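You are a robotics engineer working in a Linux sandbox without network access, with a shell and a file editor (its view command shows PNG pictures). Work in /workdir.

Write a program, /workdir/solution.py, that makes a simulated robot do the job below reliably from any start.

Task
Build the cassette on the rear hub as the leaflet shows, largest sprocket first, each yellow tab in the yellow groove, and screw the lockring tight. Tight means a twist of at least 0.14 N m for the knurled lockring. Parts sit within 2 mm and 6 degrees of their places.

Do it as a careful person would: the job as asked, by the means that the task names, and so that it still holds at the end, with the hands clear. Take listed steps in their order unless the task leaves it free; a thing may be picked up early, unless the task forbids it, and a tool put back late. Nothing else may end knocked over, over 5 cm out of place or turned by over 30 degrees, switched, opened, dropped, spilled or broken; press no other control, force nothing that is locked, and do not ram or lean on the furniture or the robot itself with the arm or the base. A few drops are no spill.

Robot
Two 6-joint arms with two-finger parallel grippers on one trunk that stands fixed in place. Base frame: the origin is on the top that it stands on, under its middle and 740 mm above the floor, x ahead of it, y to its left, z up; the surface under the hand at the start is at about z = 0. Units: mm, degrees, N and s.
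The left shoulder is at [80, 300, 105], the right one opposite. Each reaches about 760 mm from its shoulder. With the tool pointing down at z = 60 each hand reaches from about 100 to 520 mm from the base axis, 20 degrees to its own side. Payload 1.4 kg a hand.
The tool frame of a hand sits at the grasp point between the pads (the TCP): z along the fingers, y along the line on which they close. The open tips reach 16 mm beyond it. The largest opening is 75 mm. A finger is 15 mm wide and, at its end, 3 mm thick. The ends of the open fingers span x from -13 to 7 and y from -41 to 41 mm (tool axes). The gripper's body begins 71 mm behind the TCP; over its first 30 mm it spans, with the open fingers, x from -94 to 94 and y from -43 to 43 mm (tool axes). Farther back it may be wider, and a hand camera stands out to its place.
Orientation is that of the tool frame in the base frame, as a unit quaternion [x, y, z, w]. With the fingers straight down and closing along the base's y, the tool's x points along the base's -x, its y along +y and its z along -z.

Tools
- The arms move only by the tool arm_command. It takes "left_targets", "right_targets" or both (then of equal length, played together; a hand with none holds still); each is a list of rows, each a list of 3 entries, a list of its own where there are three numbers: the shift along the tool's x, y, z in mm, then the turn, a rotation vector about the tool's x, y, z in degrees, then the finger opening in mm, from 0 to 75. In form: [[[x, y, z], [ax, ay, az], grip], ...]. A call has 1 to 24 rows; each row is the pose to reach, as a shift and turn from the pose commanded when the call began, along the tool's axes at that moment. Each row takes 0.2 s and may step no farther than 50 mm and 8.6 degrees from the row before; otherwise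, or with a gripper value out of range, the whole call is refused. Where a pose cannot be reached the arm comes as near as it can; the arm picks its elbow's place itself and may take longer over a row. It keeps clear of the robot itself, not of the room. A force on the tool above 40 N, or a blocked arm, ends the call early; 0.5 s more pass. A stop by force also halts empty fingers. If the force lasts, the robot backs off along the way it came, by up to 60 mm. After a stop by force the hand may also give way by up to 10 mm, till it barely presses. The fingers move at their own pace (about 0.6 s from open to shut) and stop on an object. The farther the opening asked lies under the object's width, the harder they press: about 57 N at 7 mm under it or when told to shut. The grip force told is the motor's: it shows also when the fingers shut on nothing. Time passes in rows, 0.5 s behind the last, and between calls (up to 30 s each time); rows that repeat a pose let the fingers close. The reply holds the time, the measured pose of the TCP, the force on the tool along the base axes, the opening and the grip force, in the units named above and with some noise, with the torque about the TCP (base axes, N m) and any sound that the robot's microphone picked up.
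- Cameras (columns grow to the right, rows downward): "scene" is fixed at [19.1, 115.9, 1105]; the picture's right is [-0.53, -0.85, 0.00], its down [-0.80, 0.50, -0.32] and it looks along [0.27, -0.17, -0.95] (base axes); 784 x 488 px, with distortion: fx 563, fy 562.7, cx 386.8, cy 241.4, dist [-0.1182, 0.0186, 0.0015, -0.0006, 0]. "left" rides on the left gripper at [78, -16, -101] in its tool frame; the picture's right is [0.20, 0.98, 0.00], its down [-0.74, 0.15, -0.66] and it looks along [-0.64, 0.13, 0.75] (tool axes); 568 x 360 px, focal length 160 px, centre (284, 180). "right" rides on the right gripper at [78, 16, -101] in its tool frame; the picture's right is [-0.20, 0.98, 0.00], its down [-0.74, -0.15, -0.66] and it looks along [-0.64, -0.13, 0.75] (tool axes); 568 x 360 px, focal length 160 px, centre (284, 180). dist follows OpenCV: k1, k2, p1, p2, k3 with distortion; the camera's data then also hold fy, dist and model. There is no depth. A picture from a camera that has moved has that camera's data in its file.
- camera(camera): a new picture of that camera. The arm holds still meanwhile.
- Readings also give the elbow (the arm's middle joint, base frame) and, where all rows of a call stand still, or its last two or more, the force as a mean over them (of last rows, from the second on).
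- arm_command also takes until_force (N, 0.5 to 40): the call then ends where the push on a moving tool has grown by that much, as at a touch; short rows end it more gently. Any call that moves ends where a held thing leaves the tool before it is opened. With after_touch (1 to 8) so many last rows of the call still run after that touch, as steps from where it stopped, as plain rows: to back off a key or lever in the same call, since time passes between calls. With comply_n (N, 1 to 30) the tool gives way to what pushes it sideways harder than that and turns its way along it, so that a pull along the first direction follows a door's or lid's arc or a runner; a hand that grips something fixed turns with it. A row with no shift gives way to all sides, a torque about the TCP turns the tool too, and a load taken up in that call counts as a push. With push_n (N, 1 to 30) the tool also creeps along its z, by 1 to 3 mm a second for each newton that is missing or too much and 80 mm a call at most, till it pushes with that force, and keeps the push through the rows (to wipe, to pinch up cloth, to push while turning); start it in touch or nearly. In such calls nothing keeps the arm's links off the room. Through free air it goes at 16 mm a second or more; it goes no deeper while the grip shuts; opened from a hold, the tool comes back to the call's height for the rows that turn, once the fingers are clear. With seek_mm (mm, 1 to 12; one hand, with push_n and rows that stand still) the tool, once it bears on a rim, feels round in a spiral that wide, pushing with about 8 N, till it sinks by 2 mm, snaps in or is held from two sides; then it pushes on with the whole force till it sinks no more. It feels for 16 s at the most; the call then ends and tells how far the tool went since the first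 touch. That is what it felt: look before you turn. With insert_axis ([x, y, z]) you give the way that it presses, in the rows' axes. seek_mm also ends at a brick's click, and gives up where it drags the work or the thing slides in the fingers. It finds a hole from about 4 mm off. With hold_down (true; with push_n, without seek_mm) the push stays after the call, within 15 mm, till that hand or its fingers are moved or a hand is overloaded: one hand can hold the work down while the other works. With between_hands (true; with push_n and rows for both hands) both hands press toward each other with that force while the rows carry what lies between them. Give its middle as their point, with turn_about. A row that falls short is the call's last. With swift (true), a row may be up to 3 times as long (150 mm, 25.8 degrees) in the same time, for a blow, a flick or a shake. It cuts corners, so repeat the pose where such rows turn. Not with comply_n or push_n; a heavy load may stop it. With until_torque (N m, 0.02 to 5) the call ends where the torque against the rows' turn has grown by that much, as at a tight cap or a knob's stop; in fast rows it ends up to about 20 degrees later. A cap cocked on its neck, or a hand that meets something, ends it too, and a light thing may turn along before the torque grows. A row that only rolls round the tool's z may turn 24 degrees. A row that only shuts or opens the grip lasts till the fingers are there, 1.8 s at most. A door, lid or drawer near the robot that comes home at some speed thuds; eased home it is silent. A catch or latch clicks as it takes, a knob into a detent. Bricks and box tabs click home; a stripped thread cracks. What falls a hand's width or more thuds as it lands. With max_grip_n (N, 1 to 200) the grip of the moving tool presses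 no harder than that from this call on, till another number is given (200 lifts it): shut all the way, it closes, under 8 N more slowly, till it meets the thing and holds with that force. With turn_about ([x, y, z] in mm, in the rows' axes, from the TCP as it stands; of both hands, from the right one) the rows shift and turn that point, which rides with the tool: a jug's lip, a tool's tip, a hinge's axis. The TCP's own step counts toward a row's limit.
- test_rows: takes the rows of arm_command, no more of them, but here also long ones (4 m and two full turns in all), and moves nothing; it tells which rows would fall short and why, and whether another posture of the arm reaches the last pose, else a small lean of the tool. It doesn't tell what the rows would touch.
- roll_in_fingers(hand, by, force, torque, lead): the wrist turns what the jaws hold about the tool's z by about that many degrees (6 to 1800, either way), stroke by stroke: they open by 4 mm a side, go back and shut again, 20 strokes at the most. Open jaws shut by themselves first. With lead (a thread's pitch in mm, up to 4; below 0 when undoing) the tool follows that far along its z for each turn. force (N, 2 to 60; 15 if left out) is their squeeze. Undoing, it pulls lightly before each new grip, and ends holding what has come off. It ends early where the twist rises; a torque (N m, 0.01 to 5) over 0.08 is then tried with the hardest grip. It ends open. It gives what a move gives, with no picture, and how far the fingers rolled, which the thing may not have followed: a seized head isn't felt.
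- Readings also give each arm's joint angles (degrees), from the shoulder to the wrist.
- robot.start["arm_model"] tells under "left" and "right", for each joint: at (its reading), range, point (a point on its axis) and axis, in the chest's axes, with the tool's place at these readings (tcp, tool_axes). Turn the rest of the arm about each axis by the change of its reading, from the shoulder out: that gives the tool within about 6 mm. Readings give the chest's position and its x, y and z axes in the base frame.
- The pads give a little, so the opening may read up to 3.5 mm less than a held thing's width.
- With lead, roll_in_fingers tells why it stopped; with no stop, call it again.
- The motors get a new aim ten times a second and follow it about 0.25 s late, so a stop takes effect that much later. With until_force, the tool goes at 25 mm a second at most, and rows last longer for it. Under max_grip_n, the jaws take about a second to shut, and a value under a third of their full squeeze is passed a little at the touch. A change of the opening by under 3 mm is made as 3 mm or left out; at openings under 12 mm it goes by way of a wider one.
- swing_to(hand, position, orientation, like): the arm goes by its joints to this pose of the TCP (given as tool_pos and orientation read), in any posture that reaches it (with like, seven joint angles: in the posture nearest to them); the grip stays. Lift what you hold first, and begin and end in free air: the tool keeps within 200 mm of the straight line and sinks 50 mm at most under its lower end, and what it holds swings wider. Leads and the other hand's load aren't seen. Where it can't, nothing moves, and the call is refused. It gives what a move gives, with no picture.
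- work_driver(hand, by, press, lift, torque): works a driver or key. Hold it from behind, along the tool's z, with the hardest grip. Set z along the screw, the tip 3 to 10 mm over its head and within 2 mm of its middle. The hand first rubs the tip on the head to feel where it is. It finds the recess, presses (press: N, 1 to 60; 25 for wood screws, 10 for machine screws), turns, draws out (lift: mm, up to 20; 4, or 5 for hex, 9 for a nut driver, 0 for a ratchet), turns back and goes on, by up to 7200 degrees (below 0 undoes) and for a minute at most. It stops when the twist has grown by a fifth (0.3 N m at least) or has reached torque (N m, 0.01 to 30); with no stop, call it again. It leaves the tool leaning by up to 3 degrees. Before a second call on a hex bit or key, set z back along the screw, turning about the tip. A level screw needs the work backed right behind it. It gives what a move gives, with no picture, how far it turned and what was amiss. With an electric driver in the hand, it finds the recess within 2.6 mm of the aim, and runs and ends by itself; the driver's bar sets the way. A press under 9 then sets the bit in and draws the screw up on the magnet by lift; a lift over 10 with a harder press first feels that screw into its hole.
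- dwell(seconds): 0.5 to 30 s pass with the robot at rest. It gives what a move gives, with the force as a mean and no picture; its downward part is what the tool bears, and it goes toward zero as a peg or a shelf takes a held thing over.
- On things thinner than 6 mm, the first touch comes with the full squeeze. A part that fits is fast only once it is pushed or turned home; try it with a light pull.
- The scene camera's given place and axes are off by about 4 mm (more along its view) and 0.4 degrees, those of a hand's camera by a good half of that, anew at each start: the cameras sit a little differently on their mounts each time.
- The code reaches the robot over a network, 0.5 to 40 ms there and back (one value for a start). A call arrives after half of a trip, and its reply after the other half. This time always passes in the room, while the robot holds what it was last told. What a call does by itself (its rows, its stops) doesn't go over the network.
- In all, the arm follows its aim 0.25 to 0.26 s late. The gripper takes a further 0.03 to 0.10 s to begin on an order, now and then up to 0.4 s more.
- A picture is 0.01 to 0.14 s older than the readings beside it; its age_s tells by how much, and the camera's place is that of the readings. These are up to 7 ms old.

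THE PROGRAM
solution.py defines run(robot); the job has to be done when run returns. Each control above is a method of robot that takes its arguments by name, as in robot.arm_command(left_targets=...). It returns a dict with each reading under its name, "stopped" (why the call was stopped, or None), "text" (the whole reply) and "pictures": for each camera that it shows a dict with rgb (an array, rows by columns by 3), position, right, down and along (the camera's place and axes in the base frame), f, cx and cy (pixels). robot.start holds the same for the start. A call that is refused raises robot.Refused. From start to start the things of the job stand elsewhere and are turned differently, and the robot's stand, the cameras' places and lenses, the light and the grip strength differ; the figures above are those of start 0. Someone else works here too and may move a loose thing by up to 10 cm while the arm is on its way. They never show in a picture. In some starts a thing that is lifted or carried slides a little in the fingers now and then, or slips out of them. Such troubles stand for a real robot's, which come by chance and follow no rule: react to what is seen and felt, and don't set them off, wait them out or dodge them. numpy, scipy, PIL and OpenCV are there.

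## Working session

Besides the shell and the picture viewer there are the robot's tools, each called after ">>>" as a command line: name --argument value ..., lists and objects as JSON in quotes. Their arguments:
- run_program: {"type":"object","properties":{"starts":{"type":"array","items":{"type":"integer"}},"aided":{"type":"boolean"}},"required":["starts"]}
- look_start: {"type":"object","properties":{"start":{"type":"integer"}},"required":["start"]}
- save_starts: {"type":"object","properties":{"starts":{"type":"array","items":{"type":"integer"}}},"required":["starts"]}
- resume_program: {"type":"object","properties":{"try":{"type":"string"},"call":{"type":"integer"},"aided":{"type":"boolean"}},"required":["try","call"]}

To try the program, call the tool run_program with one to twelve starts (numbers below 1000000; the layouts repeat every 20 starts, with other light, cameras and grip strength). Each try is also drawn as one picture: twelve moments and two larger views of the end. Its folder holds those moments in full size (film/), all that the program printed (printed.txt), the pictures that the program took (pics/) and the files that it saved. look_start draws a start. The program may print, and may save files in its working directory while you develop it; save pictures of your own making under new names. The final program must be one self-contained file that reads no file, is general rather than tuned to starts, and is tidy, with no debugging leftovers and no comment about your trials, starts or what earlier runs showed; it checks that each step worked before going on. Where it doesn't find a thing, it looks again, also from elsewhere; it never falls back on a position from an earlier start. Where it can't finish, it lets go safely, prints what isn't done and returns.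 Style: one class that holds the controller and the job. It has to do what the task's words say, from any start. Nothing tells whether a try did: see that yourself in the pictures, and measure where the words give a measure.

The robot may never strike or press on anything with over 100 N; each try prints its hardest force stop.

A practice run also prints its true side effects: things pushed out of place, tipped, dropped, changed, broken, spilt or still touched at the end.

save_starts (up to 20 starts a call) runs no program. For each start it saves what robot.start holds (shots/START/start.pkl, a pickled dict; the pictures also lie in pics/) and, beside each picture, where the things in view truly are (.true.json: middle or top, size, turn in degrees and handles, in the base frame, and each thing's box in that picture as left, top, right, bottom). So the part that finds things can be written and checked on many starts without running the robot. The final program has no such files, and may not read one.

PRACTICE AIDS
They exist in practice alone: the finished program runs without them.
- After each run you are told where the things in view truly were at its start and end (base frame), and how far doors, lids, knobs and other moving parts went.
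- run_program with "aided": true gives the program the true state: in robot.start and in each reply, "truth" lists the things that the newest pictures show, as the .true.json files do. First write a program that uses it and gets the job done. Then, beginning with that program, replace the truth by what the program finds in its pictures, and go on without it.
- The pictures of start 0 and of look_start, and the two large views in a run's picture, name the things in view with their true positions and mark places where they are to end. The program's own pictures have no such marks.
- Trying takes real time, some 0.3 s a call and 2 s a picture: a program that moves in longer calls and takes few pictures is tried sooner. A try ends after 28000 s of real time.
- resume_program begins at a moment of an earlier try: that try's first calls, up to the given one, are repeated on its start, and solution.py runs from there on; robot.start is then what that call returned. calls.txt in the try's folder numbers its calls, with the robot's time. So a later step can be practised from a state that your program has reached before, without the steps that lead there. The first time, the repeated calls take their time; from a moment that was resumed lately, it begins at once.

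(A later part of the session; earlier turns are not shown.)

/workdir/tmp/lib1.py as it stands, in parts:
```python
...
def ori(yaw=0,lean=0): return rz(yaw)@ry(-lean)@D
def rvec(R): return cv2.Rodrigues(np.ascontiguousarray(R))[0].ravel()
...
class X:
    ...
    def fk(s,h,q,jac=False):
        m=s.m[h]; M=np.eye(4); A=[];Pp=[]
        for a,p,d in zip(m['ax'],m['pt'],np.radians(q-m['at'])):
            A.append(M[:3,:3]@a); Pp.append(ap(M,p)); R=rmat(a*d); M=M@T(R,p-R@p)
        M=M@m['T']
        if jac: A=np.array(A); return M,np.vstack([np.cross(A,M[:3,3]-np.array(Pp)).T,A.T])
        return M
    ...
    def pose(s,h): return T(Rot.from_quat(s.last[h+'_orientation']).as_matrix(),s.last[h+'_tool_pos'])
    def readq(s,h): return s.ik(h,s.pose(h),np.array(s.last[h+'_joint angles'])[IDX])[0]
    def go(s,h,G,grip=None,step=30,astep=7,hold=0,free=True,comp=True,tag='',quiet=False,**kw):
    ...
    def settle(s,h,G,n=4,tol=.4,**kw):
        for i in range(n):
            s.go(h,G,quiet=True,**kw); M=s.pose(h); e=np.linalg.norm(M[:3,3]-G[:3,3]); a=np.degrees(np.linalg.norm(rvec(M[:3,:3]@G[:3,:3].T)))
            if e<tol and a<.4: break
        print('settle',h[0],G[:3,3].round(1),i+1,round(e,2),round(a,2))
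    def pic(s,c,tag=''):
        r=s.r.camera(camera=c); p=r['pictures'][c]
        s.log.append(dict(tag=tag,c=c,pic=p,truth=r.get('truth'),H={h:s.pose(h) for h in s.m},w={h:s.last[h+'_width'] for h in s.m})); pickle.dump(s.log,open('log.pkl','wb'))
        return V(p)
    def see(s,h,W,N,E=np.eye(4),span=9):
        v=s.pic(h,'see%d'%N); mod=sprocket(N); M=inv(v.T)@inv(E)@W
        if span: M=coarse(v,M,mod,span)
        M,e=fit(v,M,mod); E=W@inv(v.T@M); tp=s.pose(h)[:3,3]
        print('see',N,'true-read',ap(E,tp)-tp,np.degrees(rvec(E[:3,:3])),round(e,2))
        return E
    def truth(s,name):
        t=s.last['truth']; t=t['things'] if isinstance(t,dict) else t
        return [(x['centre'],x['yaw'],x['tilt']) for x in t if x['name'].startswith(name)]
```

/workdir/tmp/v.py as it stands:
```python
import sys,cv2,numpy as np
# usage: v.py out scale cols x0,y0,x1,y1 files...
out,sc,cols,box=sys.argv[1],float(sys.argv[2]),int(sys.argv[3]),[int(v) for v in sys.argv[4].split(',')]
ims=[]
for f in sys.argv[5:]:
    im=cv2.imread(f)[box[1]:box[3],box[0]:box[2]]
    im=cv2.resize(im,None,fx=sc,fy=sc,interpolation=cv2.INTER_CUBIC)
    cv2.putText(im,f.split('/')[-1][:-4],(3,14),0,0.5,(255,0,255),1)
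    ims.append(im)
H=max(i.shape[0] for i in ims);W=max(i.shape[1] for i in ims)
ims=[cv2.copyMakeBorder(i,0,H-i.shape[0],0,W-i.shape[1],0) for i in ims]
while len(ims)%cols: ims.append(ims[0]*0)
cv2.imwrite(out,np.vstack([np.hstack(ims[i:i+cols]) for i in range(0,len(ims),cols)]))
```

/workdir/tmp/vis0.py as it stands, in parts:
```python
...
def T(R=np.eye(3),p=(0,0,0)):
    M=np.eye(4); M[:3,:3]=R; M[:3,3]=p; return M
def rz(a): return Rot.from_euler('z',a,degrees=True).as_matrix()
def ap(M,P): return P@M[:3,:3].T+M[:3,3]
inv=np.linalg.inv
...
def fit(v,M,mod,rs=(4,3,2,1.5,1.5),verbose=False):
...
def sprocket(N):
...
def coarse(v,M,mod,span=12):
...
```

>>> run_program --starts '[0]' --aided true

```text
start 0: the program ran to its end; ended at 54 s after 57 calls; force stops 0; side effects: none; picture: runs/005_start0/film.png
truly, at the start (base frame, mm): twenty eight tooth sprocket middle [425.0, 185.0, 17.0], turned -82.0 degrees; cassette spacer middle [226.0, 94.0, 17.0], turned -90.0 degrees; twenty six tooth sprocket middle [428.0, -448.0, 17.0], turned -104.0 degrees; cassette spacer middle [226.0, 19.0, 17.0], turned -90.0 degrees; twenty four tooth sprocket middle [435.0, 40.0, 17.0], turned -85.0 degrees; cassette spacer middle [226.0, -56.0, 17.0], turned -90.0 degrees; twenty two tooth sprocket middle [438.0, -310.0, 17.0], turned -73.0 degrees; cassette spacer middle [226.0, -131.0, 17.0], turned -90.0 degrees; twenty tooth sprocket middle [285.0, 200.0, 17.0], turned -99.0 degrees; cassette spacer middle [226.0, -206.0, 17.0], turned -90.0 degrees; eighteen tooth sprocket middle [295.0, -465.0, 17.0], turned -78.0 degrees; cassette spacer middle [226.0, -281.0, 17.0], turned -90.0 degrees; sixteen tooth sprocket middle [310.0, 85.0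, 17.0], turned -96.0 degrees; cassette spacer middle [226.0, -356.0, 17.0], turned -90.0 degrees; fourteen tooth sprocket middle [320.0, -358.0, 17.0], turned -106.0 degrees; twelve tooth sprocket middle [320.0, -8.0, 18.0], turned -80.0 degrees
truly, at the end (base frame, mm): twenty eight tooth sprocket middle [425.0, 185.0, 17.0], turned -82.0 degrees; cassette spacer middle [226.0, 94.0, 17.0], turned -90.0 degrees; twenty six tooth sprocket middle [428.0, -448.0, 17.0], turned -104.0 degrees; cassette spacer middle [226.0, 19.0, 17.0], turned -90.0 degrees; twenty four tooth sprocket middle [435.0, 40.0, 17.0], turned -85.0 degrees; cassette spacer middle [226.0, -56.0, 17.0], turned -90.0 degrees; twenty two tooth sprocket middle [438.0, -310.0, 17.0], turned -73.0 degrees; cassette spacer middle [226.0, -131.0, 17.0], turned -90.0 degrees; twenty tooth sprocket middle [285.0, 200.0, 17.0], turned -99.0 degrees; cassette spacer middle [226.0, -206.0, 17.0], turned -90.0 degrees; cassette spacer middle [226.0, -281.0, 17.0], turned -90.0 degrees; sixteen tooth sprocket middle [310.0, 85.0, 17.0], turned -96.0 degrees; cassette spacer middle [226.0, -356.0, 17.0], turned -90.0 degrees; fourteen tooth sprocket middle [320.0, -358.0, 17.0], turned -106.0 degrees; twelve tooth sprocket middle [320.0, -8.0, 18.0], turned -80.0 degrees; knurled lockring middle [329.0, -265.0, 15.0], turned 86.0 degrees
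settle r [ 447.6 -307.1   59. ] 4 1.0 0.21
see 22 true-read [ 3.64 -1.85 -3.17] [2.   3.24 0.18] 0.25
settle r [ 440.6 -305.9   44.8] 2 1.47 0.4
see 22 true-read [ 3.8  -1.6  -3.34] [1.93 3.79 0.22] 0.27
settle r [ 439.7 -305.7   42.3] 2 1.84 0.39
dx 6 z -13 r [ 440.9 -306.3   24.4] err [-0.5  1.   8.9] [ 0.1 -0.1  0.1] F [1.8, -0.3, 8.3] w 54.7 0.1 
see 22 true-read [ 3.54 -1.99 -1.76] [2.01 3.57 0.37] 0.27
TIP true [-6.48  0.85  2.46]
settle r [ 441.5 -305.1   45.4] 2 1.3 0.35
see 22 true-read [ 3.96 -2.1  -2.85] [2.04 3.48 0.3 ] 0.26
settle r [ 441.7 -304.7   41.8] 2 1.68 0.23
dx 8 z -13 r [ 442.7 -305.4   23.8] err [ 0.8 -0.4  9.5] [-0.1 -0.3 -0.1] F [2.6, -0.9, 8.4] w 55.1 0.0 
see 22 true-read [ 3.67 -0.64 -1.64] [2.23 3.91 0.38] 0.26
TIP true [-9.81  0.73  2.34]
settle r [ 444.3 -303.8   44.9] 2 1.69 0.39
see 22 true-read [ 3.87 -1.5  -2.82] [1.94 3.52 0.33] 0.26
settle r [ 444.6 -304.4   41.7] 2 1.84 0.16
dx 11 z -13 r [ 445.7 -305.1   23.8] err [-0.2  1.1  9.5] [-0.1  0.1  0. ] F [1.3, -0.1, 8.0] w 55.1 0.1 
see 22 true-read [ 3.5  -1.35 -1.76] [1.77 3.76 0.23] 0.27
TIP true [-11.88   1.23   2.46]
 r [ 441.8 -306.2   44.6] err [2.  0.8 1.4] [ 0.1 -0.2  0.3] F [1.4, 0.1, 1.1] w 0.0 43.7 
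settle r [ 442.  -306.3   41.6] 2 1.93 0.25
dy 0 z -13 r [ 443.1 -306.9   23.7] err [-0.7  0.4  3.7] [-0.1  0.1  0. ] F [0.9, -0.3, 3.9] w 0.0 43.9 
dy 0 z -18 r [ 443.4 -307.    18.7] err [-1.6  0.1  7.4] [ 0. -0.  0.] F [2.0, 0.2, 6.7] w 0.0 44.0 
see 22 true-read [ 3.56 -0.32 -1.52] [1.89 3.61 0.5 ] 0.27
TIP true [-7.85  0.5   9.42]
settle r [ 433.2 -276.6   40.1] 2 0.89 0.2
dy 31 z -13 r [ 434.3 -277.2   22.1] err [-0.8 -1.  11.1] [-0.  -0.3 -0.1] F [1.3, 0.6, 8.4] w 0.0 43.4 
dy 31 z -18 r [ 434.6 -277.4   17.1] err [-1.2  1.2 16. ] [ 0.1 -0.2  0. ] F [1.8, 1.1, 11.9] w 0.0 44.1 
see 22 true-read [ 3.62 -3.42 -1.16] [2.12 3.65 0.32] 0.28
TIP true [-7.94 29.34  2.06]
```

```bash
cd /workdir; R=runs/005_start0; python3 tmp/v.py tmp/b.png 4 3 220,100,350,200 $(ls $R/pics/*right.png | tail -6)
```

```text
(no output)
```

View /workdir/tmp/b.png

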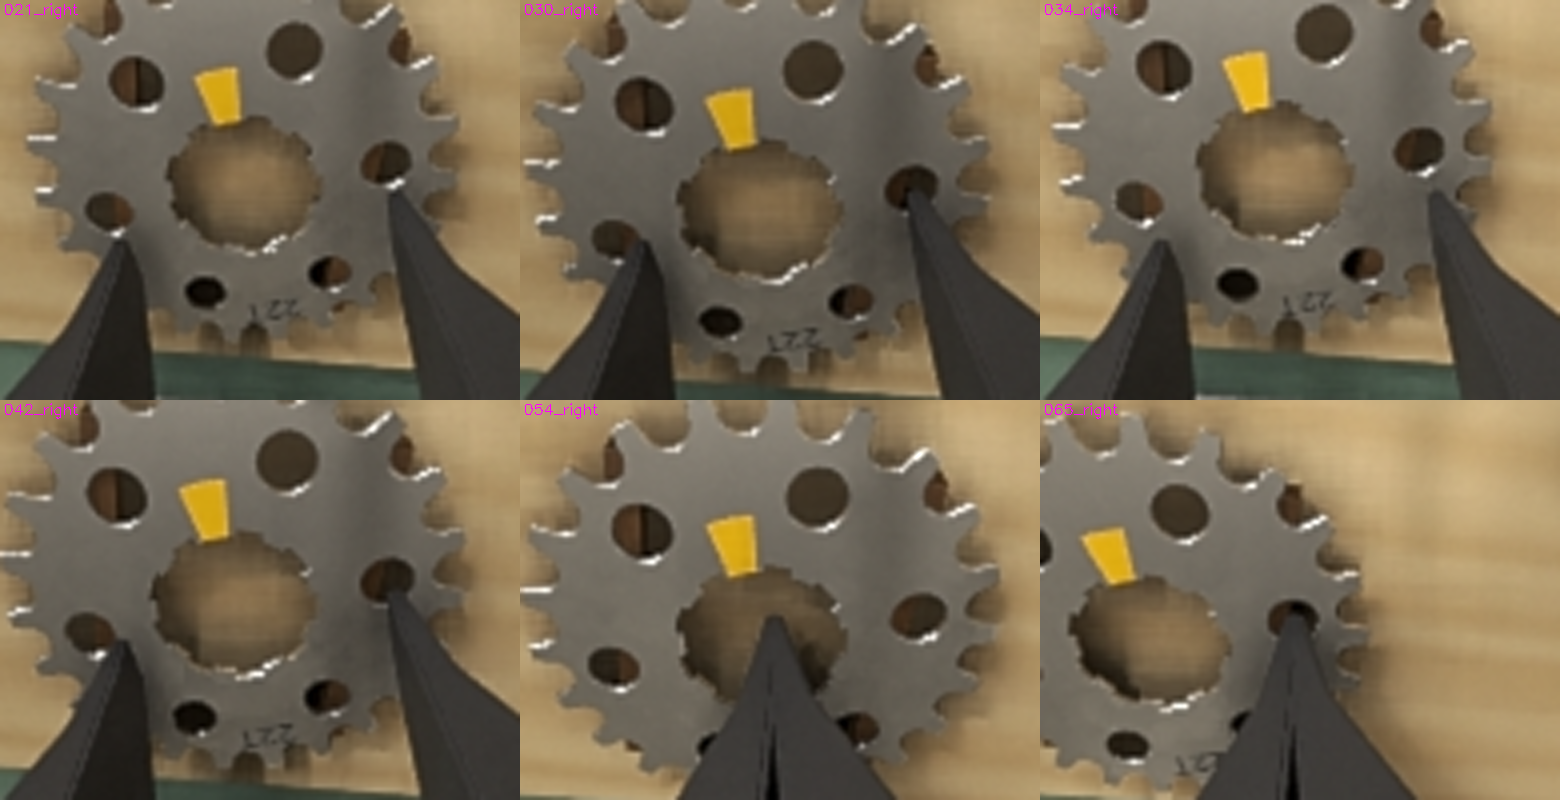

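```bash
cd /workdir; cat tmp/vis0.py tmp/lib1.py > solution.py; cat >> solution.py <<'E'
def run(robot):
    x=X(robot); h='right'
    W=T(rz(-73-90),(438,-310,18))
    def at(dx,dy,z,yaw=0,lean=0): return T(ori(0,lean),ap(T(rz(0),(438,-310,18+16)),np.array([dx,dy,z])))
    x.go(h,at(0,0,45),grip=0,quiet=True)
    out=[]
    for j in range(6):
        p0=None; seq=[]
        for d in [.1]*22+[-.1]*34+[.1]*16:
            q=x.qc[h].copy(); q[j]+=d*(1.3 if j==1 else 1); C=inv(x.fk(h,x.qc[h]))@x.fk(h,q)
            x.last=robot.arm_command(right_targets=[[C[:3,3].tolist(),np.degrees(rvec(C[:3,:3])).tolist(),0]]); x.qc[h]=q
            out.append((j,q,x.readq(h),x.last['right_joint angles'],x.last['right_tool_pos']))
    pickle.dump(out,open('steps.pkl','wb'))
    x.q[h]=x.readq(h)
    x.settle(h,at(0,0,25),n=2)
    E=x.see(h,W,22)
    def rel(tag):
        nonlocal S
        v=x.pic(h,tag); mod=sprocket(22); M=inv(v.T)@S; M=coarse(v,M,mod,12); M,e=fit(v,M,mod); S=v.T@M
        print(tag,'bore centre in tool',(inv(x.pose(h))@S)[:3,3],round(e,2),x.last[h+'_ft_force'])
    S=inv(E)@W
    for z in (-4.5,-8):
        x.settle(h,inv(E)@at(4,0,z),n=2,step=5)
        for dx,dy in ((20,0),(-12,0),(4,0),(4,14),(4,-14),(4,0)):
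            x.settle(h,inv(E)@at(dx,dy,z),n=2,step=3,free=False); rel('z%.0f %d %d'%(z,dx,dy))
E
```

```text
(no output)
```

>>> run_program --starts '[0]' --aided true

```text
start 0: the program ran to its end; ended at 362 s after 475 calls; force stops 0; side effects: none; picture: runs/006_start0/film.png
truly, at the start (base frame, mm): twenty eight tooth sprocket middle [425.0, 185.0, 17.0], turned -82.0 degrees; cassette spacer middle [226.0, 94.0, 17.0], turned -90.0 degrees; twenty six tooth sprocket middle [428.0, -448.0, 17.0], turned -104.0 degrees; cassette spacer middle [226.0, 19.0, 17.0], turned -90.0 degrees; twenty four tooth sprocket middle [435.0, 40.0, 17.0], turned -85.0 degrees; cassette spacer middle [226.0, -56.0, 17.0], turned -90.0 degrees; twenty two tooth sprocket middle [438.0, -310.0, 17.0], turned -73.0 degrees; cassette spacer middle [226.0, -131.0, 17.0], turned -90.0 degrees; twenty tooth sprocket middle [285.0, 200.0, 17.0], turned -99.0 degrees; cassette spacer middle [226.0, -206.0, 17.0], turned -90.0 degrees; eighteen tooth sprocket middle [295.0, -465.0, 17.0], turned -78.0 degrees; cassette spacer middle [226.0, -281.0, 17.0], turned -90.0 degrees; sixteen tooth sprocket middle [310.0, 85.0, 17.0], turned -96.0 degrees; cassette spacer middle [226.0, -356.0, 17.0], turned -90.0 degrees; fourteen tooth sprocket middle [320.0, -358.0, 17.0], turned -106.0 degrees; twelve tooth sprocket middle [320.0, -8.0, 18.0], turned -80.0 degrees
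truly, at the end (base frame, mm): twenty eight tooth sprocket middle [425.0, 185.0, 17.0], turned -82.0 degrees; cassette spacer middle [226.0, 94.0, 17.0], turned -90.0 degrees; twenty six tooth sprocket middle [428.0, -448.0, 17.0], turned -104.0 degrees; cassette spacer middle [226.0, 19.0, 17.0], turned -90.0 degrees; twenty four tooth sprocket middle [435.0, 40.0, 17.0], turned -85.0 degrees; cassette spacer middle [226.0, -56.0, 17.0], turned -90.0 degrees; twenty two tooth sprocket middle [437.0, -310.0, 17.0], turned -71.0 degrees; cassette spacer middle [226.0, -131.0, 17.0], turned -90.0 degrees; twenty tooth sprocket middle [285.0, 200.0, 17.0], turned -99.0 degrees; cassette spacer middle [226.0, -206.0, 17.0], turned -90.0 degrees; cassette spacer middle [226.0, -281.0, 17.0], turned -90.0 degrees; sixteen tooth sprocket middle [310.0, 85.0, 17.0], turned -96.0 degrees; cassette spacer middle [226.0, -356.0, 17.0], turned -90.0 degrees; fourteen tooth sprocket middle [320.0, -358.0, 17.0], turned -106.0 degrees; twelve tooth sprocket middle [320.0, -8.0, 18.0], turned -80.0 degrees; knurled lockring middle [329.0, -265.0, 15.0], turned 87.0 degrees
settle r [ 438. -310.   59.] 2 0.88 0.26
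see 22 true-read [ 3.65 -0.01 -2.29] [1.92 3.4  0.29] 0.26
settle r [ 439.9 -310.9   31.9] 2 1.16 0.32
settle r [ 455.9 -311.    32.8] 2 0.64 0.29
z-4 20 0 bore centre in tool [12.9   2.4  12.21] 0.26 [-0.6, 0.0, 0.0]
settle r [ 424.  -310.8   30.9] 2 0.43 0.22
z-4 -12 0 bore centre in tool [-6.55  1.57 10.67] 0.29 [1.8, -0.3, -0.1]
settle r [ 439.9 -310.9   31.9] 2 0.71 0.38
z-4 4 0 bore centre in tool [ 8.74  2.68 11.66] 0.26 [-2.0, -0.3, -0.9]
settle r [ 440.  -296.9   31.4] 2 1.79 0.24
z-4 4 14 bore centre in tool [ 6.86 -9.54  9.9 ] 0.26 [3.5, 0.1, 0.3]
settle r [ 439.9 -324.9   32.4] 2 1.17 0.27
z-4 4 -14 bore centre in tool [ 7.34 13.84 11.73] 0.26 [-0.9, -0.4, 0.6]
settle r [ 439.9 -310.9   31.9] 2 2.09 0.2
z-4 4 0 bore centre in tool [ 5.33  2.16 12.69] 0.26 [1.5, 0.0, -0.9]
settle r [ 440.1 -311.    28.4] 2 3.29 0.84
settle r [ 456.1 -311.1   29.4] 2 3.49 0.35
z-8 20 0 bore centre in tool [11.68  2.1   9.96] 0.26 [3.7, 1.1, 0.2]
settle r [ 424.2 -311.    27.5] 2 1.97 0.52
z-8 -12 0 bore centre in tool [-5.94  1.97  7.41] 0.31 [-2.4, 0.0, 0.1]
settle r [ 440.1 -311.    28.4] 2 0.93 0.1
z-8 4 0 bore centre in tool [7.51 0.89 8.49] 0.29 [-1.7, 0.3, -0.2]
settle r [ 440.2 -297.    27.9] 2 2.85 0.72
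z-8 4 14 bore centre in tool [ 7.19 -6.15  8.72] 0.25 [-2.1, -1.0, -0.4]
settle r [ 440.1 -325.    28.9] 2 2.25 0.4
z-8 4 -14 bore centre in tool [ 6.59 12.64  9.92] 0.26 [-3.0, 1.2, -0.4]
settle r [ 440.1 -311.    28.4] 1 0.35 0.17
z-8 4 0 bore centre in tool [6.95 4.02 8.16] 0.27 [1.1, -0.8, -0.5]
```

```bash
cd /workdir; R=runs/006_start0; python3 tmp/v.py tmp/b.png 3 4 220,90,350,200 $(ls $R/pics/*right.png | tail -12); python3 -c "
import pickle,numpy as np
np.set_printoptions(suppress=True,linewidth=250)
o=pickle.load(open('$R/steps.pkl','rb'))
for j in range(6):
    s=[a for a in o if a[0]==j]
    p=np.array([a[4] for a in s]); q=np.array([a[2][j] for a in s]); c=np.array([a[1][j] for a in s])
    print(j,'lag',((c-q)*100).round().astype(int).tolist())
    print(j,'dp',(np.linalg.norm(np.diff(p,axis=0),axis=1)*10).round().astype(int).tolist())
"
```

```text
0 lag [-7, 3, -6, 5, 16, 13, 22, 24, 33, 8, 3, 12, 10, 17, 26, 20, 20, 13, 11, 13, -5, 9, -2, -9, -22, -25, -14, -20, -30, -33, -37, -40, -50, -42, -27, -26, -29, -33, -36, -31, -32, -39, -40, -33, -27, -20, -30, -28, -32, -10, -20, -12, -20, -24, -16, -20, -12, -4, -1, 11, 21, 17, 18, 23, 33, 32, 28, 38, 36, 42, 26, 36]
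0 dp [25, 13, 2, 1, 5, 1, 6, 1, 20, 11, 1, 8, 2, 1, 11, 6, 11, 8, 6, 16, 1, 0, 2, 1, 7, 15, 14, 2, 5, 10, 7, 1, 12, 16, 9, 5, 4, 5, 9, 7, 2, 9, 11, 11, 11, 0, 9, 4, 21, 0, 13, 1, 4, 12, 4, 2, 2, 5, 2, 0, 9, 7, 5, 3, 7, 10, 2, 8, 4, 17, 0]
1 lag [41, 57, 64, 82, 95, 80, 95, 112, 68, 56, 71, 84, 88, 86, 94, 101, 101, 117, 91, 109, 111, 100, 85, 72, 67, 55, 40, 22, 10, -5, -12, -30, -37, -49, -58, -73, -91, -107, -112, -109, -120, -142, -110, -101, -109, -119, -124, -119, -136, -144, -110, -111, -114, -132, -142, -131, -126, -116, -95, -80, -72, -69, -49, -33, -25, -17, 6, 22, 27, 32, 54, 59]
1 dp [7, 2, 4, 0, 12, 10, 3, 33, 18, 4, 0, 9, 11, 5, 10, 5, 1, 34, 3, 4, 15, 2, 0, 3, 14, 4, 4, 1, 6, 12, 3, 4, 9, 5, 20, 4, 1, 11, 7, 1, 2, 36, 9, 2, 2, 12, 8, 6, 5, 36, 1, 11, 2, 1, 13, 4, 1, 5, 5, 12, 2, 2, 7, 3, 3, 2, 12, 6, 10, 9, 5]
2 lag [1, 9, 34, 49, 47, 52, 56, 64, 75, 74, 41, 62, 33, 30, 18, 36, 45, 41, 28, 44, 29, -14, -24, -26, -31, -42, -65, -9, -18, -30, -32, -12, 19, 69, 45, 37, 31, 12, 16, 1, -9, -7, 1, 2, -3, -15, 7, -3, 20, -5, 0, 26, 13, 5, 2, 1, 11, 36, 44, 51, 31, 28, 19, 16, 19, 26, 16, 23, 44, 23, 4, 31]
2 dp [1, 13, 1, 2, 7, 1, 8, 9, 8, 21, 4, 17, 7, 9, 2, 5, 1, 17, 3, 14, 21, 1, 7, 6, 10, 1, 34, 4, 2, 3, 19, 9, 17, 15, 4, 1, 2, 3, 3, 0, 18, 8, 6, 5, 5, 8, 3, 24, 5, 1, 25, 5, 2, 3, 2, 0, 5, 1, 7, 8, 16, 0, 14, 8, 1, 21, 7, 3, 7, 13, 8]
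3 lag [11, 25, -7, 1, -1, 9, -2, 8, 14, 24, 36, -15, -9, 17, 24, -4, 0, 24, 20, -1, 5, 15, 3, -9, -19, -21, -29, -50, -45, -65, -21, -39, -53, -65, -77, -70, -78, -88, -27, -16, -26, -38, -48, -46, -53, -63, -75, -67, -43, -37, -47, -57, -29, -51, -58, -72, -62, -44, -27, -43, -23, -13, -4, 1, 14, 28, 38, 41, 37, 55, 5, 16]
3 dp [1, 17, 4, 6, 1, 20, 0, 2, 0, 1, 22, 2, 3, 1, 20, 2, 1, 1, 15, 2, 0, 5, 1, 3, 5, 1, 3, 1, 4, 15, 6, 3, 1, 1, 15, 1, 0, 29, 10, 0, 1, 0, 14, 6, 0, 3, 11, 17, 2, 4, 0, 22, 2, 4, 1, 0, 6, 4, 9, 6, 0, 5, 11, 2, 1, 0, 10, 10, 6, 23, 10]
4 lag [1, 11, 21, 20, 30, 40, 50, 37, 47, 22, 32, 42, 30, 39, 50, 60, 69, 33, 43, 19, 29, 39, 29, 19, 9, 10, 1, -9, -19, -29, -16, -26, -36, -46, -11, -32, -42, -52, -51, -61, -36, -46, -56, -43, -53, -63, -73, -49, -59, -46, -56, -66, -54, -52, -62, -37, -27, -28, -7, 3, 13, 23, 33, 19, 29, 39, 4, 14, 24, 34, 44, 31]
4 dp [0, 4, 3, 1, 0, 1, 8, 2, 13, 10, 12, 5, 14, 9, 0, 11, 8, 2, 9, 3, 1, 0, 0, 1, 4, 3, 0, 5, 0, 4, 2, 0, 4, 9, 1, 0, 7, 4, 4, 19, 4, 5, 6, 1, 8, 2, 8, 1, 6, 0, 0, 4, 20, 1, 6, 4, 6, 4, 2, 1, 3, 6, 7, 6, 1, 9, 5, 2, 3, 0, 8]
5 lag [5, 15, 31, 34, 35, 45, 55, 50, 55, 44, 58, 48, 76, 86, 46, 56, 66, 74, 84, 20, 30, 40, 30, 20, 17, 8, -2, -7, -18, -28, -38, -37, -46, -56, -50, -63, -73, -36, -41, -43, -53, -63, -73, -12, -25, -35, -55, -65, -75, -24, -31, -41, -51, -61, -64, -13, -3, 3, 13, 23, 30, 31, 41, 51, 55, 65, 54, 28, 42, 52, 51, 33]
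5 dp [0, 4, 5, 10, 1, 0, 4, 5, 9, 5, 8, 5, 0, 2, 1, 0, 4, 1, 10, 1, 1, 1, 0, 11, 5, 0, 9, 6, 1, 0, 0, 2, 0, 3, 5, 0, 5, 4, 6, 0, 0, 0, 3, 7, 0, 1, 0, 0, 8, 5, 0, 0, 0, 5, 4, 0, 3, 0, 0, 2, 1, 0, 0, 5, 1, 1, 7, 5, 0, 8, 2]
```

View /workdir/tmp/b.png

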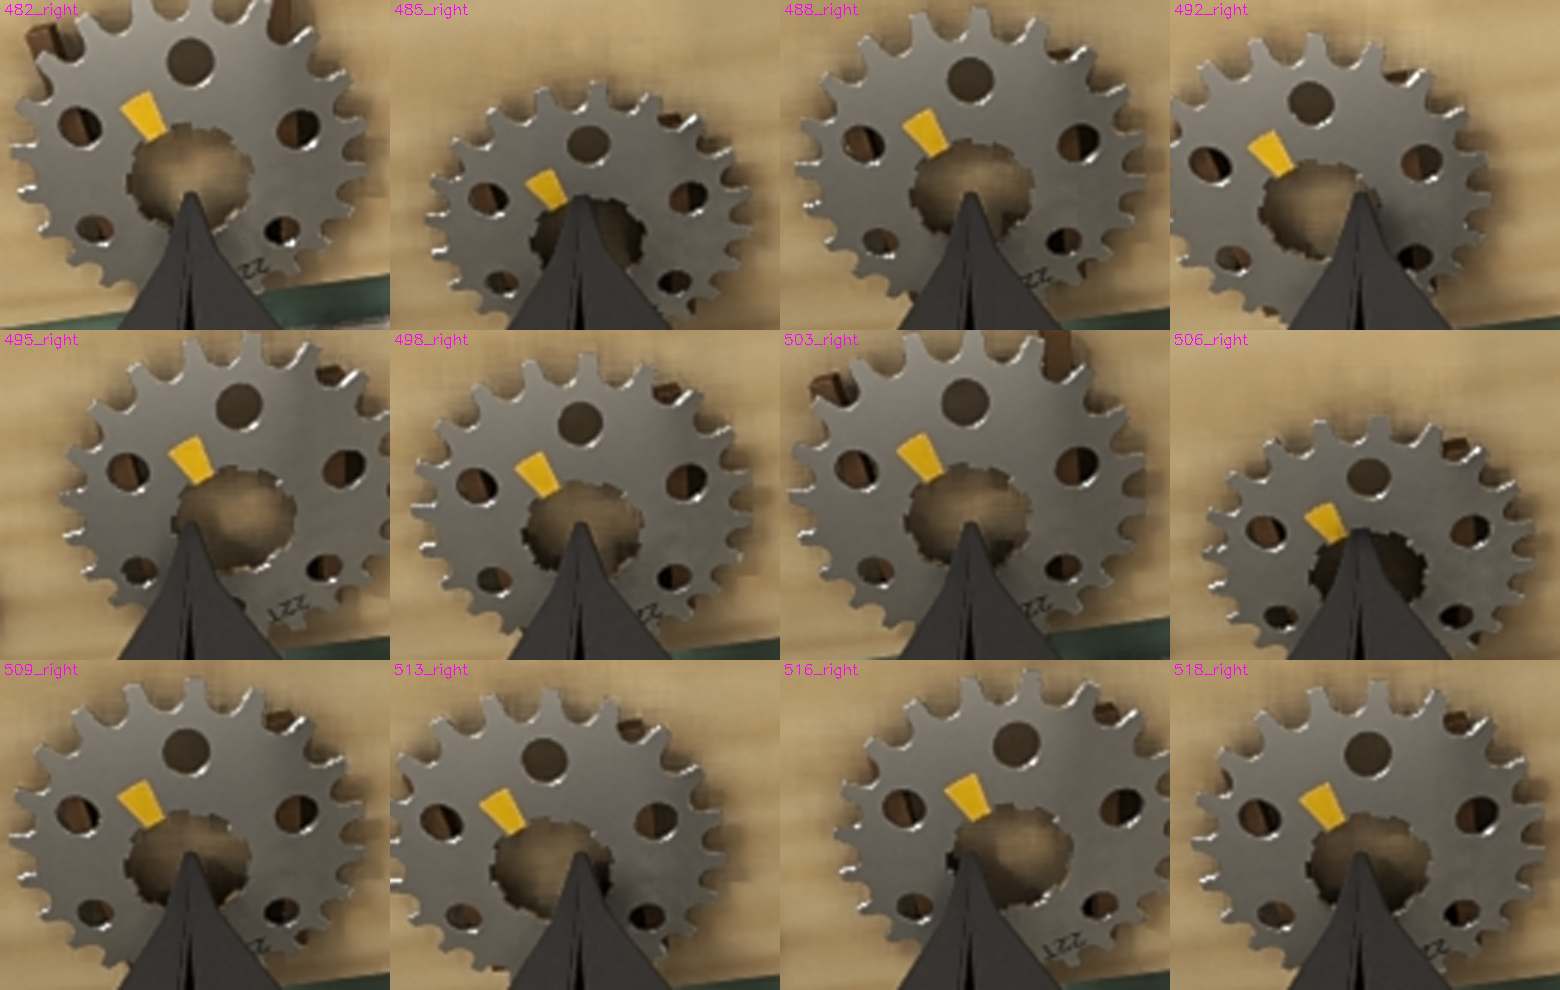

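```bash
cd /workdir; R=runs/006_start0; python3 -c "
import pickle,numpy as np
np.set_printoptions(suppress=True,linewidth=250)
o=pickle.load(open('$R/steps.pkl','rb'))
for k in list(range(72*2+18,72*2+44))+list(range(72*5+4,72*5+24)):
    a=o[k]; print(a[0],((a[1]-a[2])*100).round().astype(int),np.array(a[3])[[0,1,3,4,5,6]],a[4])
"
```

```text
2 [ 10  29  28  -6 -11   1] [-1.3 35.8 70.7 75.2 90.5 -1.9] [434.8, -311.8, 68.2]
2 [  5  27  44  -9 -11  -3] [-1.3 35.8 70.8 75.1 90.5 -1.9] [434.9, -311.5, 68.3]
2 [  5  24  29  -4 -11  -3] [-1.3 35.7 71.1 75.1 90.5 -1.9] [434.0, -311.5, 67.2]
2 [  7  33 -14  17 -12  -2] [-1.3 35.8 71.4 75.  90.5 -1.9] [432.6, -311.6, 65.7]
2 [  6  33 -24  17 -12  -3] [-1.3 35.8 71.4 75.  90.5 -1.9] [432.6, -311.5, 65.7]
2 [ 12  29 -26  24 -12  -8] [-1.4 35.8 71.4 74.9 90.4 -1.9] [433.2, -311.9, 65.7]
2 [ 19  24 -31  12 -12  -1] [-1.5 35.8 71.4 75.  90.4 -1.9] [432.9, -312.4, 65.7]
2 [  4  25 -42  12 -12  -4] [-1.3 35.8 71.4 75.  90.4 -1.9] [432.9, -311.4, 65.7]
2 [  4  35 -65  27 -11  -4] [-1.3 35.8 71.4 75.  90.4 -1.9] [433.0, -311.4, 65.7]
2 [ -1  28  -9  25 -10 -10] [-1.3 35.8 70.9 74.9 90.4 -1.9] [435.8, -311.0, 67.6]
2 [  1  23 -18  18 -10  -7] [-1.3 35.8 70.9 74.9 90.4 -1.9] [435.5, -311.2, 67.4]
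2 [  0  26 -30  17 -10  -8] [-1.3 35.8 70.9 75.  90.4 -1.9] [435.4, -311.1, 67.5]
2 [  3  20 -32  14 -10  -6] [-1.3 35.8 70.9 74.9 90.4 -1.9] [435.6, -311.3, 67.5]
2 [  5  26 -12  13  -9  -3] [-1.3 35.9 70.4 75.1 90.4 -1.9] [436.9, -311.5, 68.9]
2 [  7  11  19 -12   2  -1] [-1.3 35.8 70.3 75.1 90.4 -1.9] [437.5, -311.3, 69.6]
2 [  7 -12  69 -38   2  -1] [-1.3 36.  69.7 75.3 90.4 -1.9] [438.9, -311.3, 70.5]
2 [12  1 45  8  4  4] [-1.3 36.  69.7 75.  90.4 -1.9] [440.3, -311.7, 70.5]
2 [11 -1 37 -3  3  3] [-1.3 36.  69.7 75.1 90.4 -1.9] [439.9, -311.6, 70.5]
2 [ 9 -3 31 -5  3  1] [-1.3 36.  69.7 75.1 90.4 -1.9] [440.0, -311.5, 70.5]
2 [ 8  2 12 -1  3  0] [-1.3 36.  69.7 75.1 90.4 -1.9] [439.8, -311.4, 70.5]
2 [  5 -11  16 -14   3  -3] [-1.3 36.  69.7 75.1 90.4 -1.9] [439.8, -311.2, 70.3]
2 [ 7 -3  1 -5  3 -1] [-1.3 36.  69.7 75.1 90.4 -1.9] [440.0, -311.3, 70.5]
2 [ 7 -3 -9 -5  3 -1] [-1.3 36.  69.7 75.1 90.4 -1.9] [440.0, -311.3, 70.5]
2 [ 1 15 -7 -2  4 -6] [-1.2 36.  69.4 75.2 90.4 -1.9] [440.8, -310.9, 72.1]
2 [-1 13  1 -5  5 -9] [-1.2 36.  69.2 75.2 90.4 -1.9] [441.4, -310.7, 72.6]
2 [  5  10   2 -14   5  -3] [-1.3 36.  69.1 75.3 90.4 -1.9] [441.5, -311.2, 72.9]
5 [  5 -17  34 -19  31  35] [-1.3 36.1 69.4 75.6 90.5 -1.7] [439.1, -311.4, 71.3]
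5 [  5 -14  30 -17  31  45] [-1.3 36.1 69.4 75.6 90.5 -1.7] [439.0, -311.4, 71.3]
5 [  5 -14  30 -17  31  55] [-1.3 36.1 69.4 75.6 90.5 -1.7] [439.0, -311.4, 71.3]
5 [  2  -3  14 -12  20  50] [-1.3 36.1 69.4 75.6 90.6 -1.5] [438.6, -311.4, 71.4]
5 [ -4 -11  17 -19  20  55] [-1.2 36.1 69.4 75.7 90.6 -1.5] [438.4, -311.0, 71.1]
5 [-13   2   4   4  21  44] [-1.1 36.1 69.4 75.6 90.6 -1.4] [438.9, -310.2, 71.2]
5 [-9 -1  3 -4 20 58] [-1.2 36.1 69.4 75.7 90.6 -1.4] [438.5, -310.5, 71.1]
5 [  5 -12  14 -15  20  48] [-1.3 36.1 69.4 75.7 90.5 -1.3] [438.4, -311.3, 70.9]
5 [ 0 -4  6 -4 32 76] [-1.2 36.1 69.5 75.6 90.6 -1.3] [438.6, -310.8, 71.0]
5 [ 0 -4  6 -4 32 86] [-1.2 36.1 69.5 75.6 90.6 -1.3] [438.6, -310.8, 71.0]
5 [  8 -14  23 -22  32  46] [-1.3 36.1 69.4 75.7 90.6 -0.9] [438.5, -310.9, 71.1]
5 [  8 -14  21 -20  32  56] [-1.3 36.1 69.4 75.7 90.6 -0.9] [438.5, -310.9, 71.0]
5 [  8 -14  21 -20  32  66] [-1.3 36.1 69.4 75.7 90.6 -0.9] [438.5, -310.9, 71.0]
5 [  5  -6  10 -17  32  74] [-1.3 36.1 69.5 75.7 90.6 -0.8] [438.2, -310.7, 71.1]
5 [  5  -9  15 -19  32  84] [-1.3 36.1 69.5 75.7 90.6 -0.8] [438.3, -310.7, 71.1]
5 [ 0 -5 12  2 21 20] [-1.2 36.1 69.4 75.5 90.6 -0.2] [439.1, -310.1, 71.1]
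5 [ 0 -5 14  0 21 30] [-1.2 36.1 69.4 75.5 90.6 -0.2] [439.1, -310.1, 71.2]
5 [ 0 -5 12  2 21 40] [-1.2 36.1 69.4 75.5 90.6 -0.2] [439.1, -310.1, 71.1]
5 [ 0 -2  8  4 21 30] [-1.2 36.1 69.4 75.5 90.6 -0.2] [439.0, -310.1, 71.1]
5 [ 0 -2  8  4 21 20] [-1.2 36.1 69.4 75.5 90.6 -0.2] [439.0, -310.1, 71.1]
```

```bash
cd /workdir; cat tmp/vis0.py tmp/lib1.py > solution.py; cat >> solution.py <<'E'
def run(robot):
    x=X(robot); h='right'
    W=T(rz(-73-90),(438,-310,18)); tip=T(p=(9,2.6,13.7))
    def at(dx,dy,z,lean=30): return T(ori(17,lean),ap(T(rz(17),(438,-310,18)),np.array([dx,dy,z])))@inv(tip)
    x.settle(h,at(10,0,25),grip=57,n=2)
    E=x.see(h,W,22)
    for dx in (-12,-1.5,1):
        x.settle(h,inv(E)@at(dx,0,5),n=2); E=x.see(h,W,22,E,0)
        x.settle(h,inv(E)@at(dx,0,3),n=3,tol=.7)
        for z in (0,-4,-9): x.go(h,inv(E)@at(dx,0,z),step=2,free=False,tag='dx %d z %d'%(dx,z),quiet=z>-9)
        E2=x.see(h,W,22,E,0); print('TIP true', (inv(T(rz(17),(438,-310,18)))@E2@x.pose(h)@tip)[:3,3])
        x.go(h,inv(E)@at(dx,0,8),step=4,free=False,quiet=True)
    x.settle(h,inv(E)@at(4,-30,5,10),n=2,grip=46); E=x.see(h,W,22,E,0)
    x.settle(h,inv(E)@at(-4,-30,-4,10),n=3,step=3)
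    x.go(h,x.pose(h),grip=0,hold=8,max_grip_n=20,comp=False,free=False)
    x.pic(h)
    x.go(h,inv(E)@at(-4,-30,30,10),step=6)
    x.pic(h); print(x.truth('twenty two'))
    x.go(h,inv(E)@at(-4,-30,150,10))
    x.pic(h); print(x.truth('twenty two'))
    robot.dwell(seconds=10)
    x.pic(h); print(x.truth('twenty two'))
E
```

```text
(no output)
```

>>> run_program --starts '[0]' --aided true

```text
start 0: the program ran to its end; ended at 52 s after 48 calls; force stops 0; side effects: none; picture: runs/007_start0/film.png
truly, at the start (base frame, mm): twenty eight tooth sprocket middle [425.0, 185.0, 17.0], turned -82.0 degrees; cassette spacer middle [226.0, 94.0, 17.0], turned -90.0 degrees; twenty six tooth sprocket middle [428.0, -448.0, 17.0], turned -104.0 degrees; cassette spacer middle [226.0, 19.0, 17.0], turned -90.0 degrees; twenty four tooth sprocket middle [435.0, 40.0, 17.0], turned -85.0 degrees; cassette spacer middle [226.0, -56.0, 17.0], turned -90.0 degrees; twenty two tooth sprocket middle [438.0, -310.0, 17.0], turned -73.0 degrees; cassette spacer middle [226.0, -131.0, 17.0], turned -90.0 degrees; twenty tooth sprocket middle [285.0, 200.0, 17.0], turned -99.0 degrees; cassette spacer middle [226.0, -206.0, 17.0], turned -90.0 degrees; eighteen tooth sprocket middle [295.0, -465.0, 17.0], turned -78.0 degrees; cassette spacer middle [226.0, -281.0, 17.0], turned -90.0 degrees; sixteen tooth sprocket middle [310.0, 85.0, 17.0], turned -96.0 degrees; cassette spacer middle [226.0, -356.0, 17.0], turned -90.0 degrees; fourteen tooth sprocket middle [320.0, -358.0, 17.0], turned -106.0 degrees; twelve tooth sprocket middle [320.0, -8.0, 18.0], turned -80.0 degrees
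truly, at the end (base frame, mm): twenty eight tooth sprocket middle [425.0, 185.0, 17.0], turned -82.0 degrees; cassette spacer middle [226.0, 94.0, 17.0], turned -90.0 degrees; twenty six tooth sprocket middle [428.0, -448.0, 17.0], turned -104.0 degrees; cassette spacer middle [226.0, 19.0, 17.0], turned -90.0 degrees; twenty four tooth sprocket middle [435.0, 40.0, 17.0], turned -85.0 degrees; cassette spacer middle [226.0, -56.0, 17.0], turned -90.0 degrees; twenty two tooth sprocket middle [434.0, -296.0, 17.0], turned -74.0 degrees; cassette spacer middle [226.0, -131.0, 17.0], turned -90.0 degrees; twenty tooth sprocket middle [285.0, 200.0, 17.0], turned -99.0 degrees; cassette spacer middle [226.0, -206.0, 17.0], turned -90.0 degrees; cassette spacer middle [226.0, -281.0, 17.0], turned -90.0 degrees; sixteen tooth sprocket middle [310.0, 85.0, 17.0], turned -96.0 degrees; cassette spacer middle [226.0, -356.0, 17.0], turned -90.0 degrees; fourteen tooth sprocket middle [320.0, -358.0, 17.0], turned -106.0 degrees; twelve tooth sprocket middle [320.0, -8.0, 18.0], turned -80.0 degrees; knurled lockring middle [329.0, -265.0, 15.0], turned 87.0 degrees
settle r [ 449.2 -309.3   59.4] 2 1.02 0.35
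see 22 true-read [ 4.54 -0.49 -6.31] [1.34 3.32 1.12] 0.28
settle r [ 424.3 -315.1   44.4] 2 2.23 0.18
see 22 true-read [ 6.51  2.37 -7.62] [1.13 3.29 1.79] 0.49
settle r [ 421.5 -318.    45. ] 3 1.95 0.49
dx -12 z -9 r [ 422.2 -318.3   33. ] err [1.4 0.4 7. ] [ 0.2 -0.5  0.1] F [-2.6, 0.2, 4.1] w 57.0 0.0 
see 22 true-read [ 6.29  1.98 -6.23] [1.4  3.8  2.35] 0.81
TIP true [-10.41  -0.57  -0.58]
settle r [ 431.5 -315.2   47.5] 2 0.56 0.34
see 22 true-read [ 5.21 -0.12 -6.48] [1.26 3.33 1.27] 0.43
settle r [ 433.3 -312.6   43.9] 3 0.48 0.12
dx -1 z -9 r [ 434.  -312.9   31.9] err [2.  0.2 8.3] [ 0.  -0.7 -0. ] F [-1.2, -0.1, 5.8] w 57.0 0.1 
see 22 true-read [ 5.17  0.35 -5.7 ] [1.46 3.12 1.67] 0.28
TIP true [ 1.64 -0.59  0.12]
settle r [ 435.5 -311.9   46. ] 2 0.7 0.32
see 22 true-read [ 4.87 -0.84 -6.42] [1.12 3.48 1.38] 0.5
settle r [ 435.9 -311.1   43.8] 1 0.59 0.21
dx 1 z -9 r [ 436.6 -311.3   31.8] err [1.5 1.2 8.2] [ 0.1 -0.5  0. ] F [-1.1, -0.5, 5.4] w 57.0 0.2 
see 22 true-read [ 5.18 -0.52 -5.77] [1.07 3.55 1.46] 0.48
TIP true [ 4.04  0.46 -0.15]
settle r [ 452.1 -337.7   46. ] 2 1.09 0.27
see 22 true-read [ 5.67  3.25 -7.35] [-1.01 -0.53  0.54] 0.72
settle r [ 444.1 -343.5   36.4] 3 1.05 0.15
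 r [ 443.6 -342.9   35.6] err [-0.3 -1.3  0.6] [-0.1 -0.2  0.1] F [-0.9, -0.5, -0.9] w 0.0 27.3 
 r [ 444.4 -344.1   70.3] err [-0.3 -0.  -1.4] [ 0.1  0.2 -0.1] F [-0.3, -0.1, -1.4] w 0.0 27.3 
[([434.0, -296.0, 17.0], -74.0, 0)]
UNREACHABLE 37.81445786804204
 r [ 445.5 -346.2  190.3] err [42.9 -5.9  5.6] [ -1.1 -10.    0. ] F [-0.5, 0.7, -1.4] w 0.0 27.4 
[([434.0, -296.0, 17.0], -74.0, 0)]
[([434.0, -296.0, 17.0], -74.0, 0)]
```

```bash
cd /workdir; R=runs/007_start0; python3 tmp/v.py tmp/b.png 3 4 220,90,350,220 $(ls $R/pics/*right.png | tail -11)
```

```text
(no output)
```

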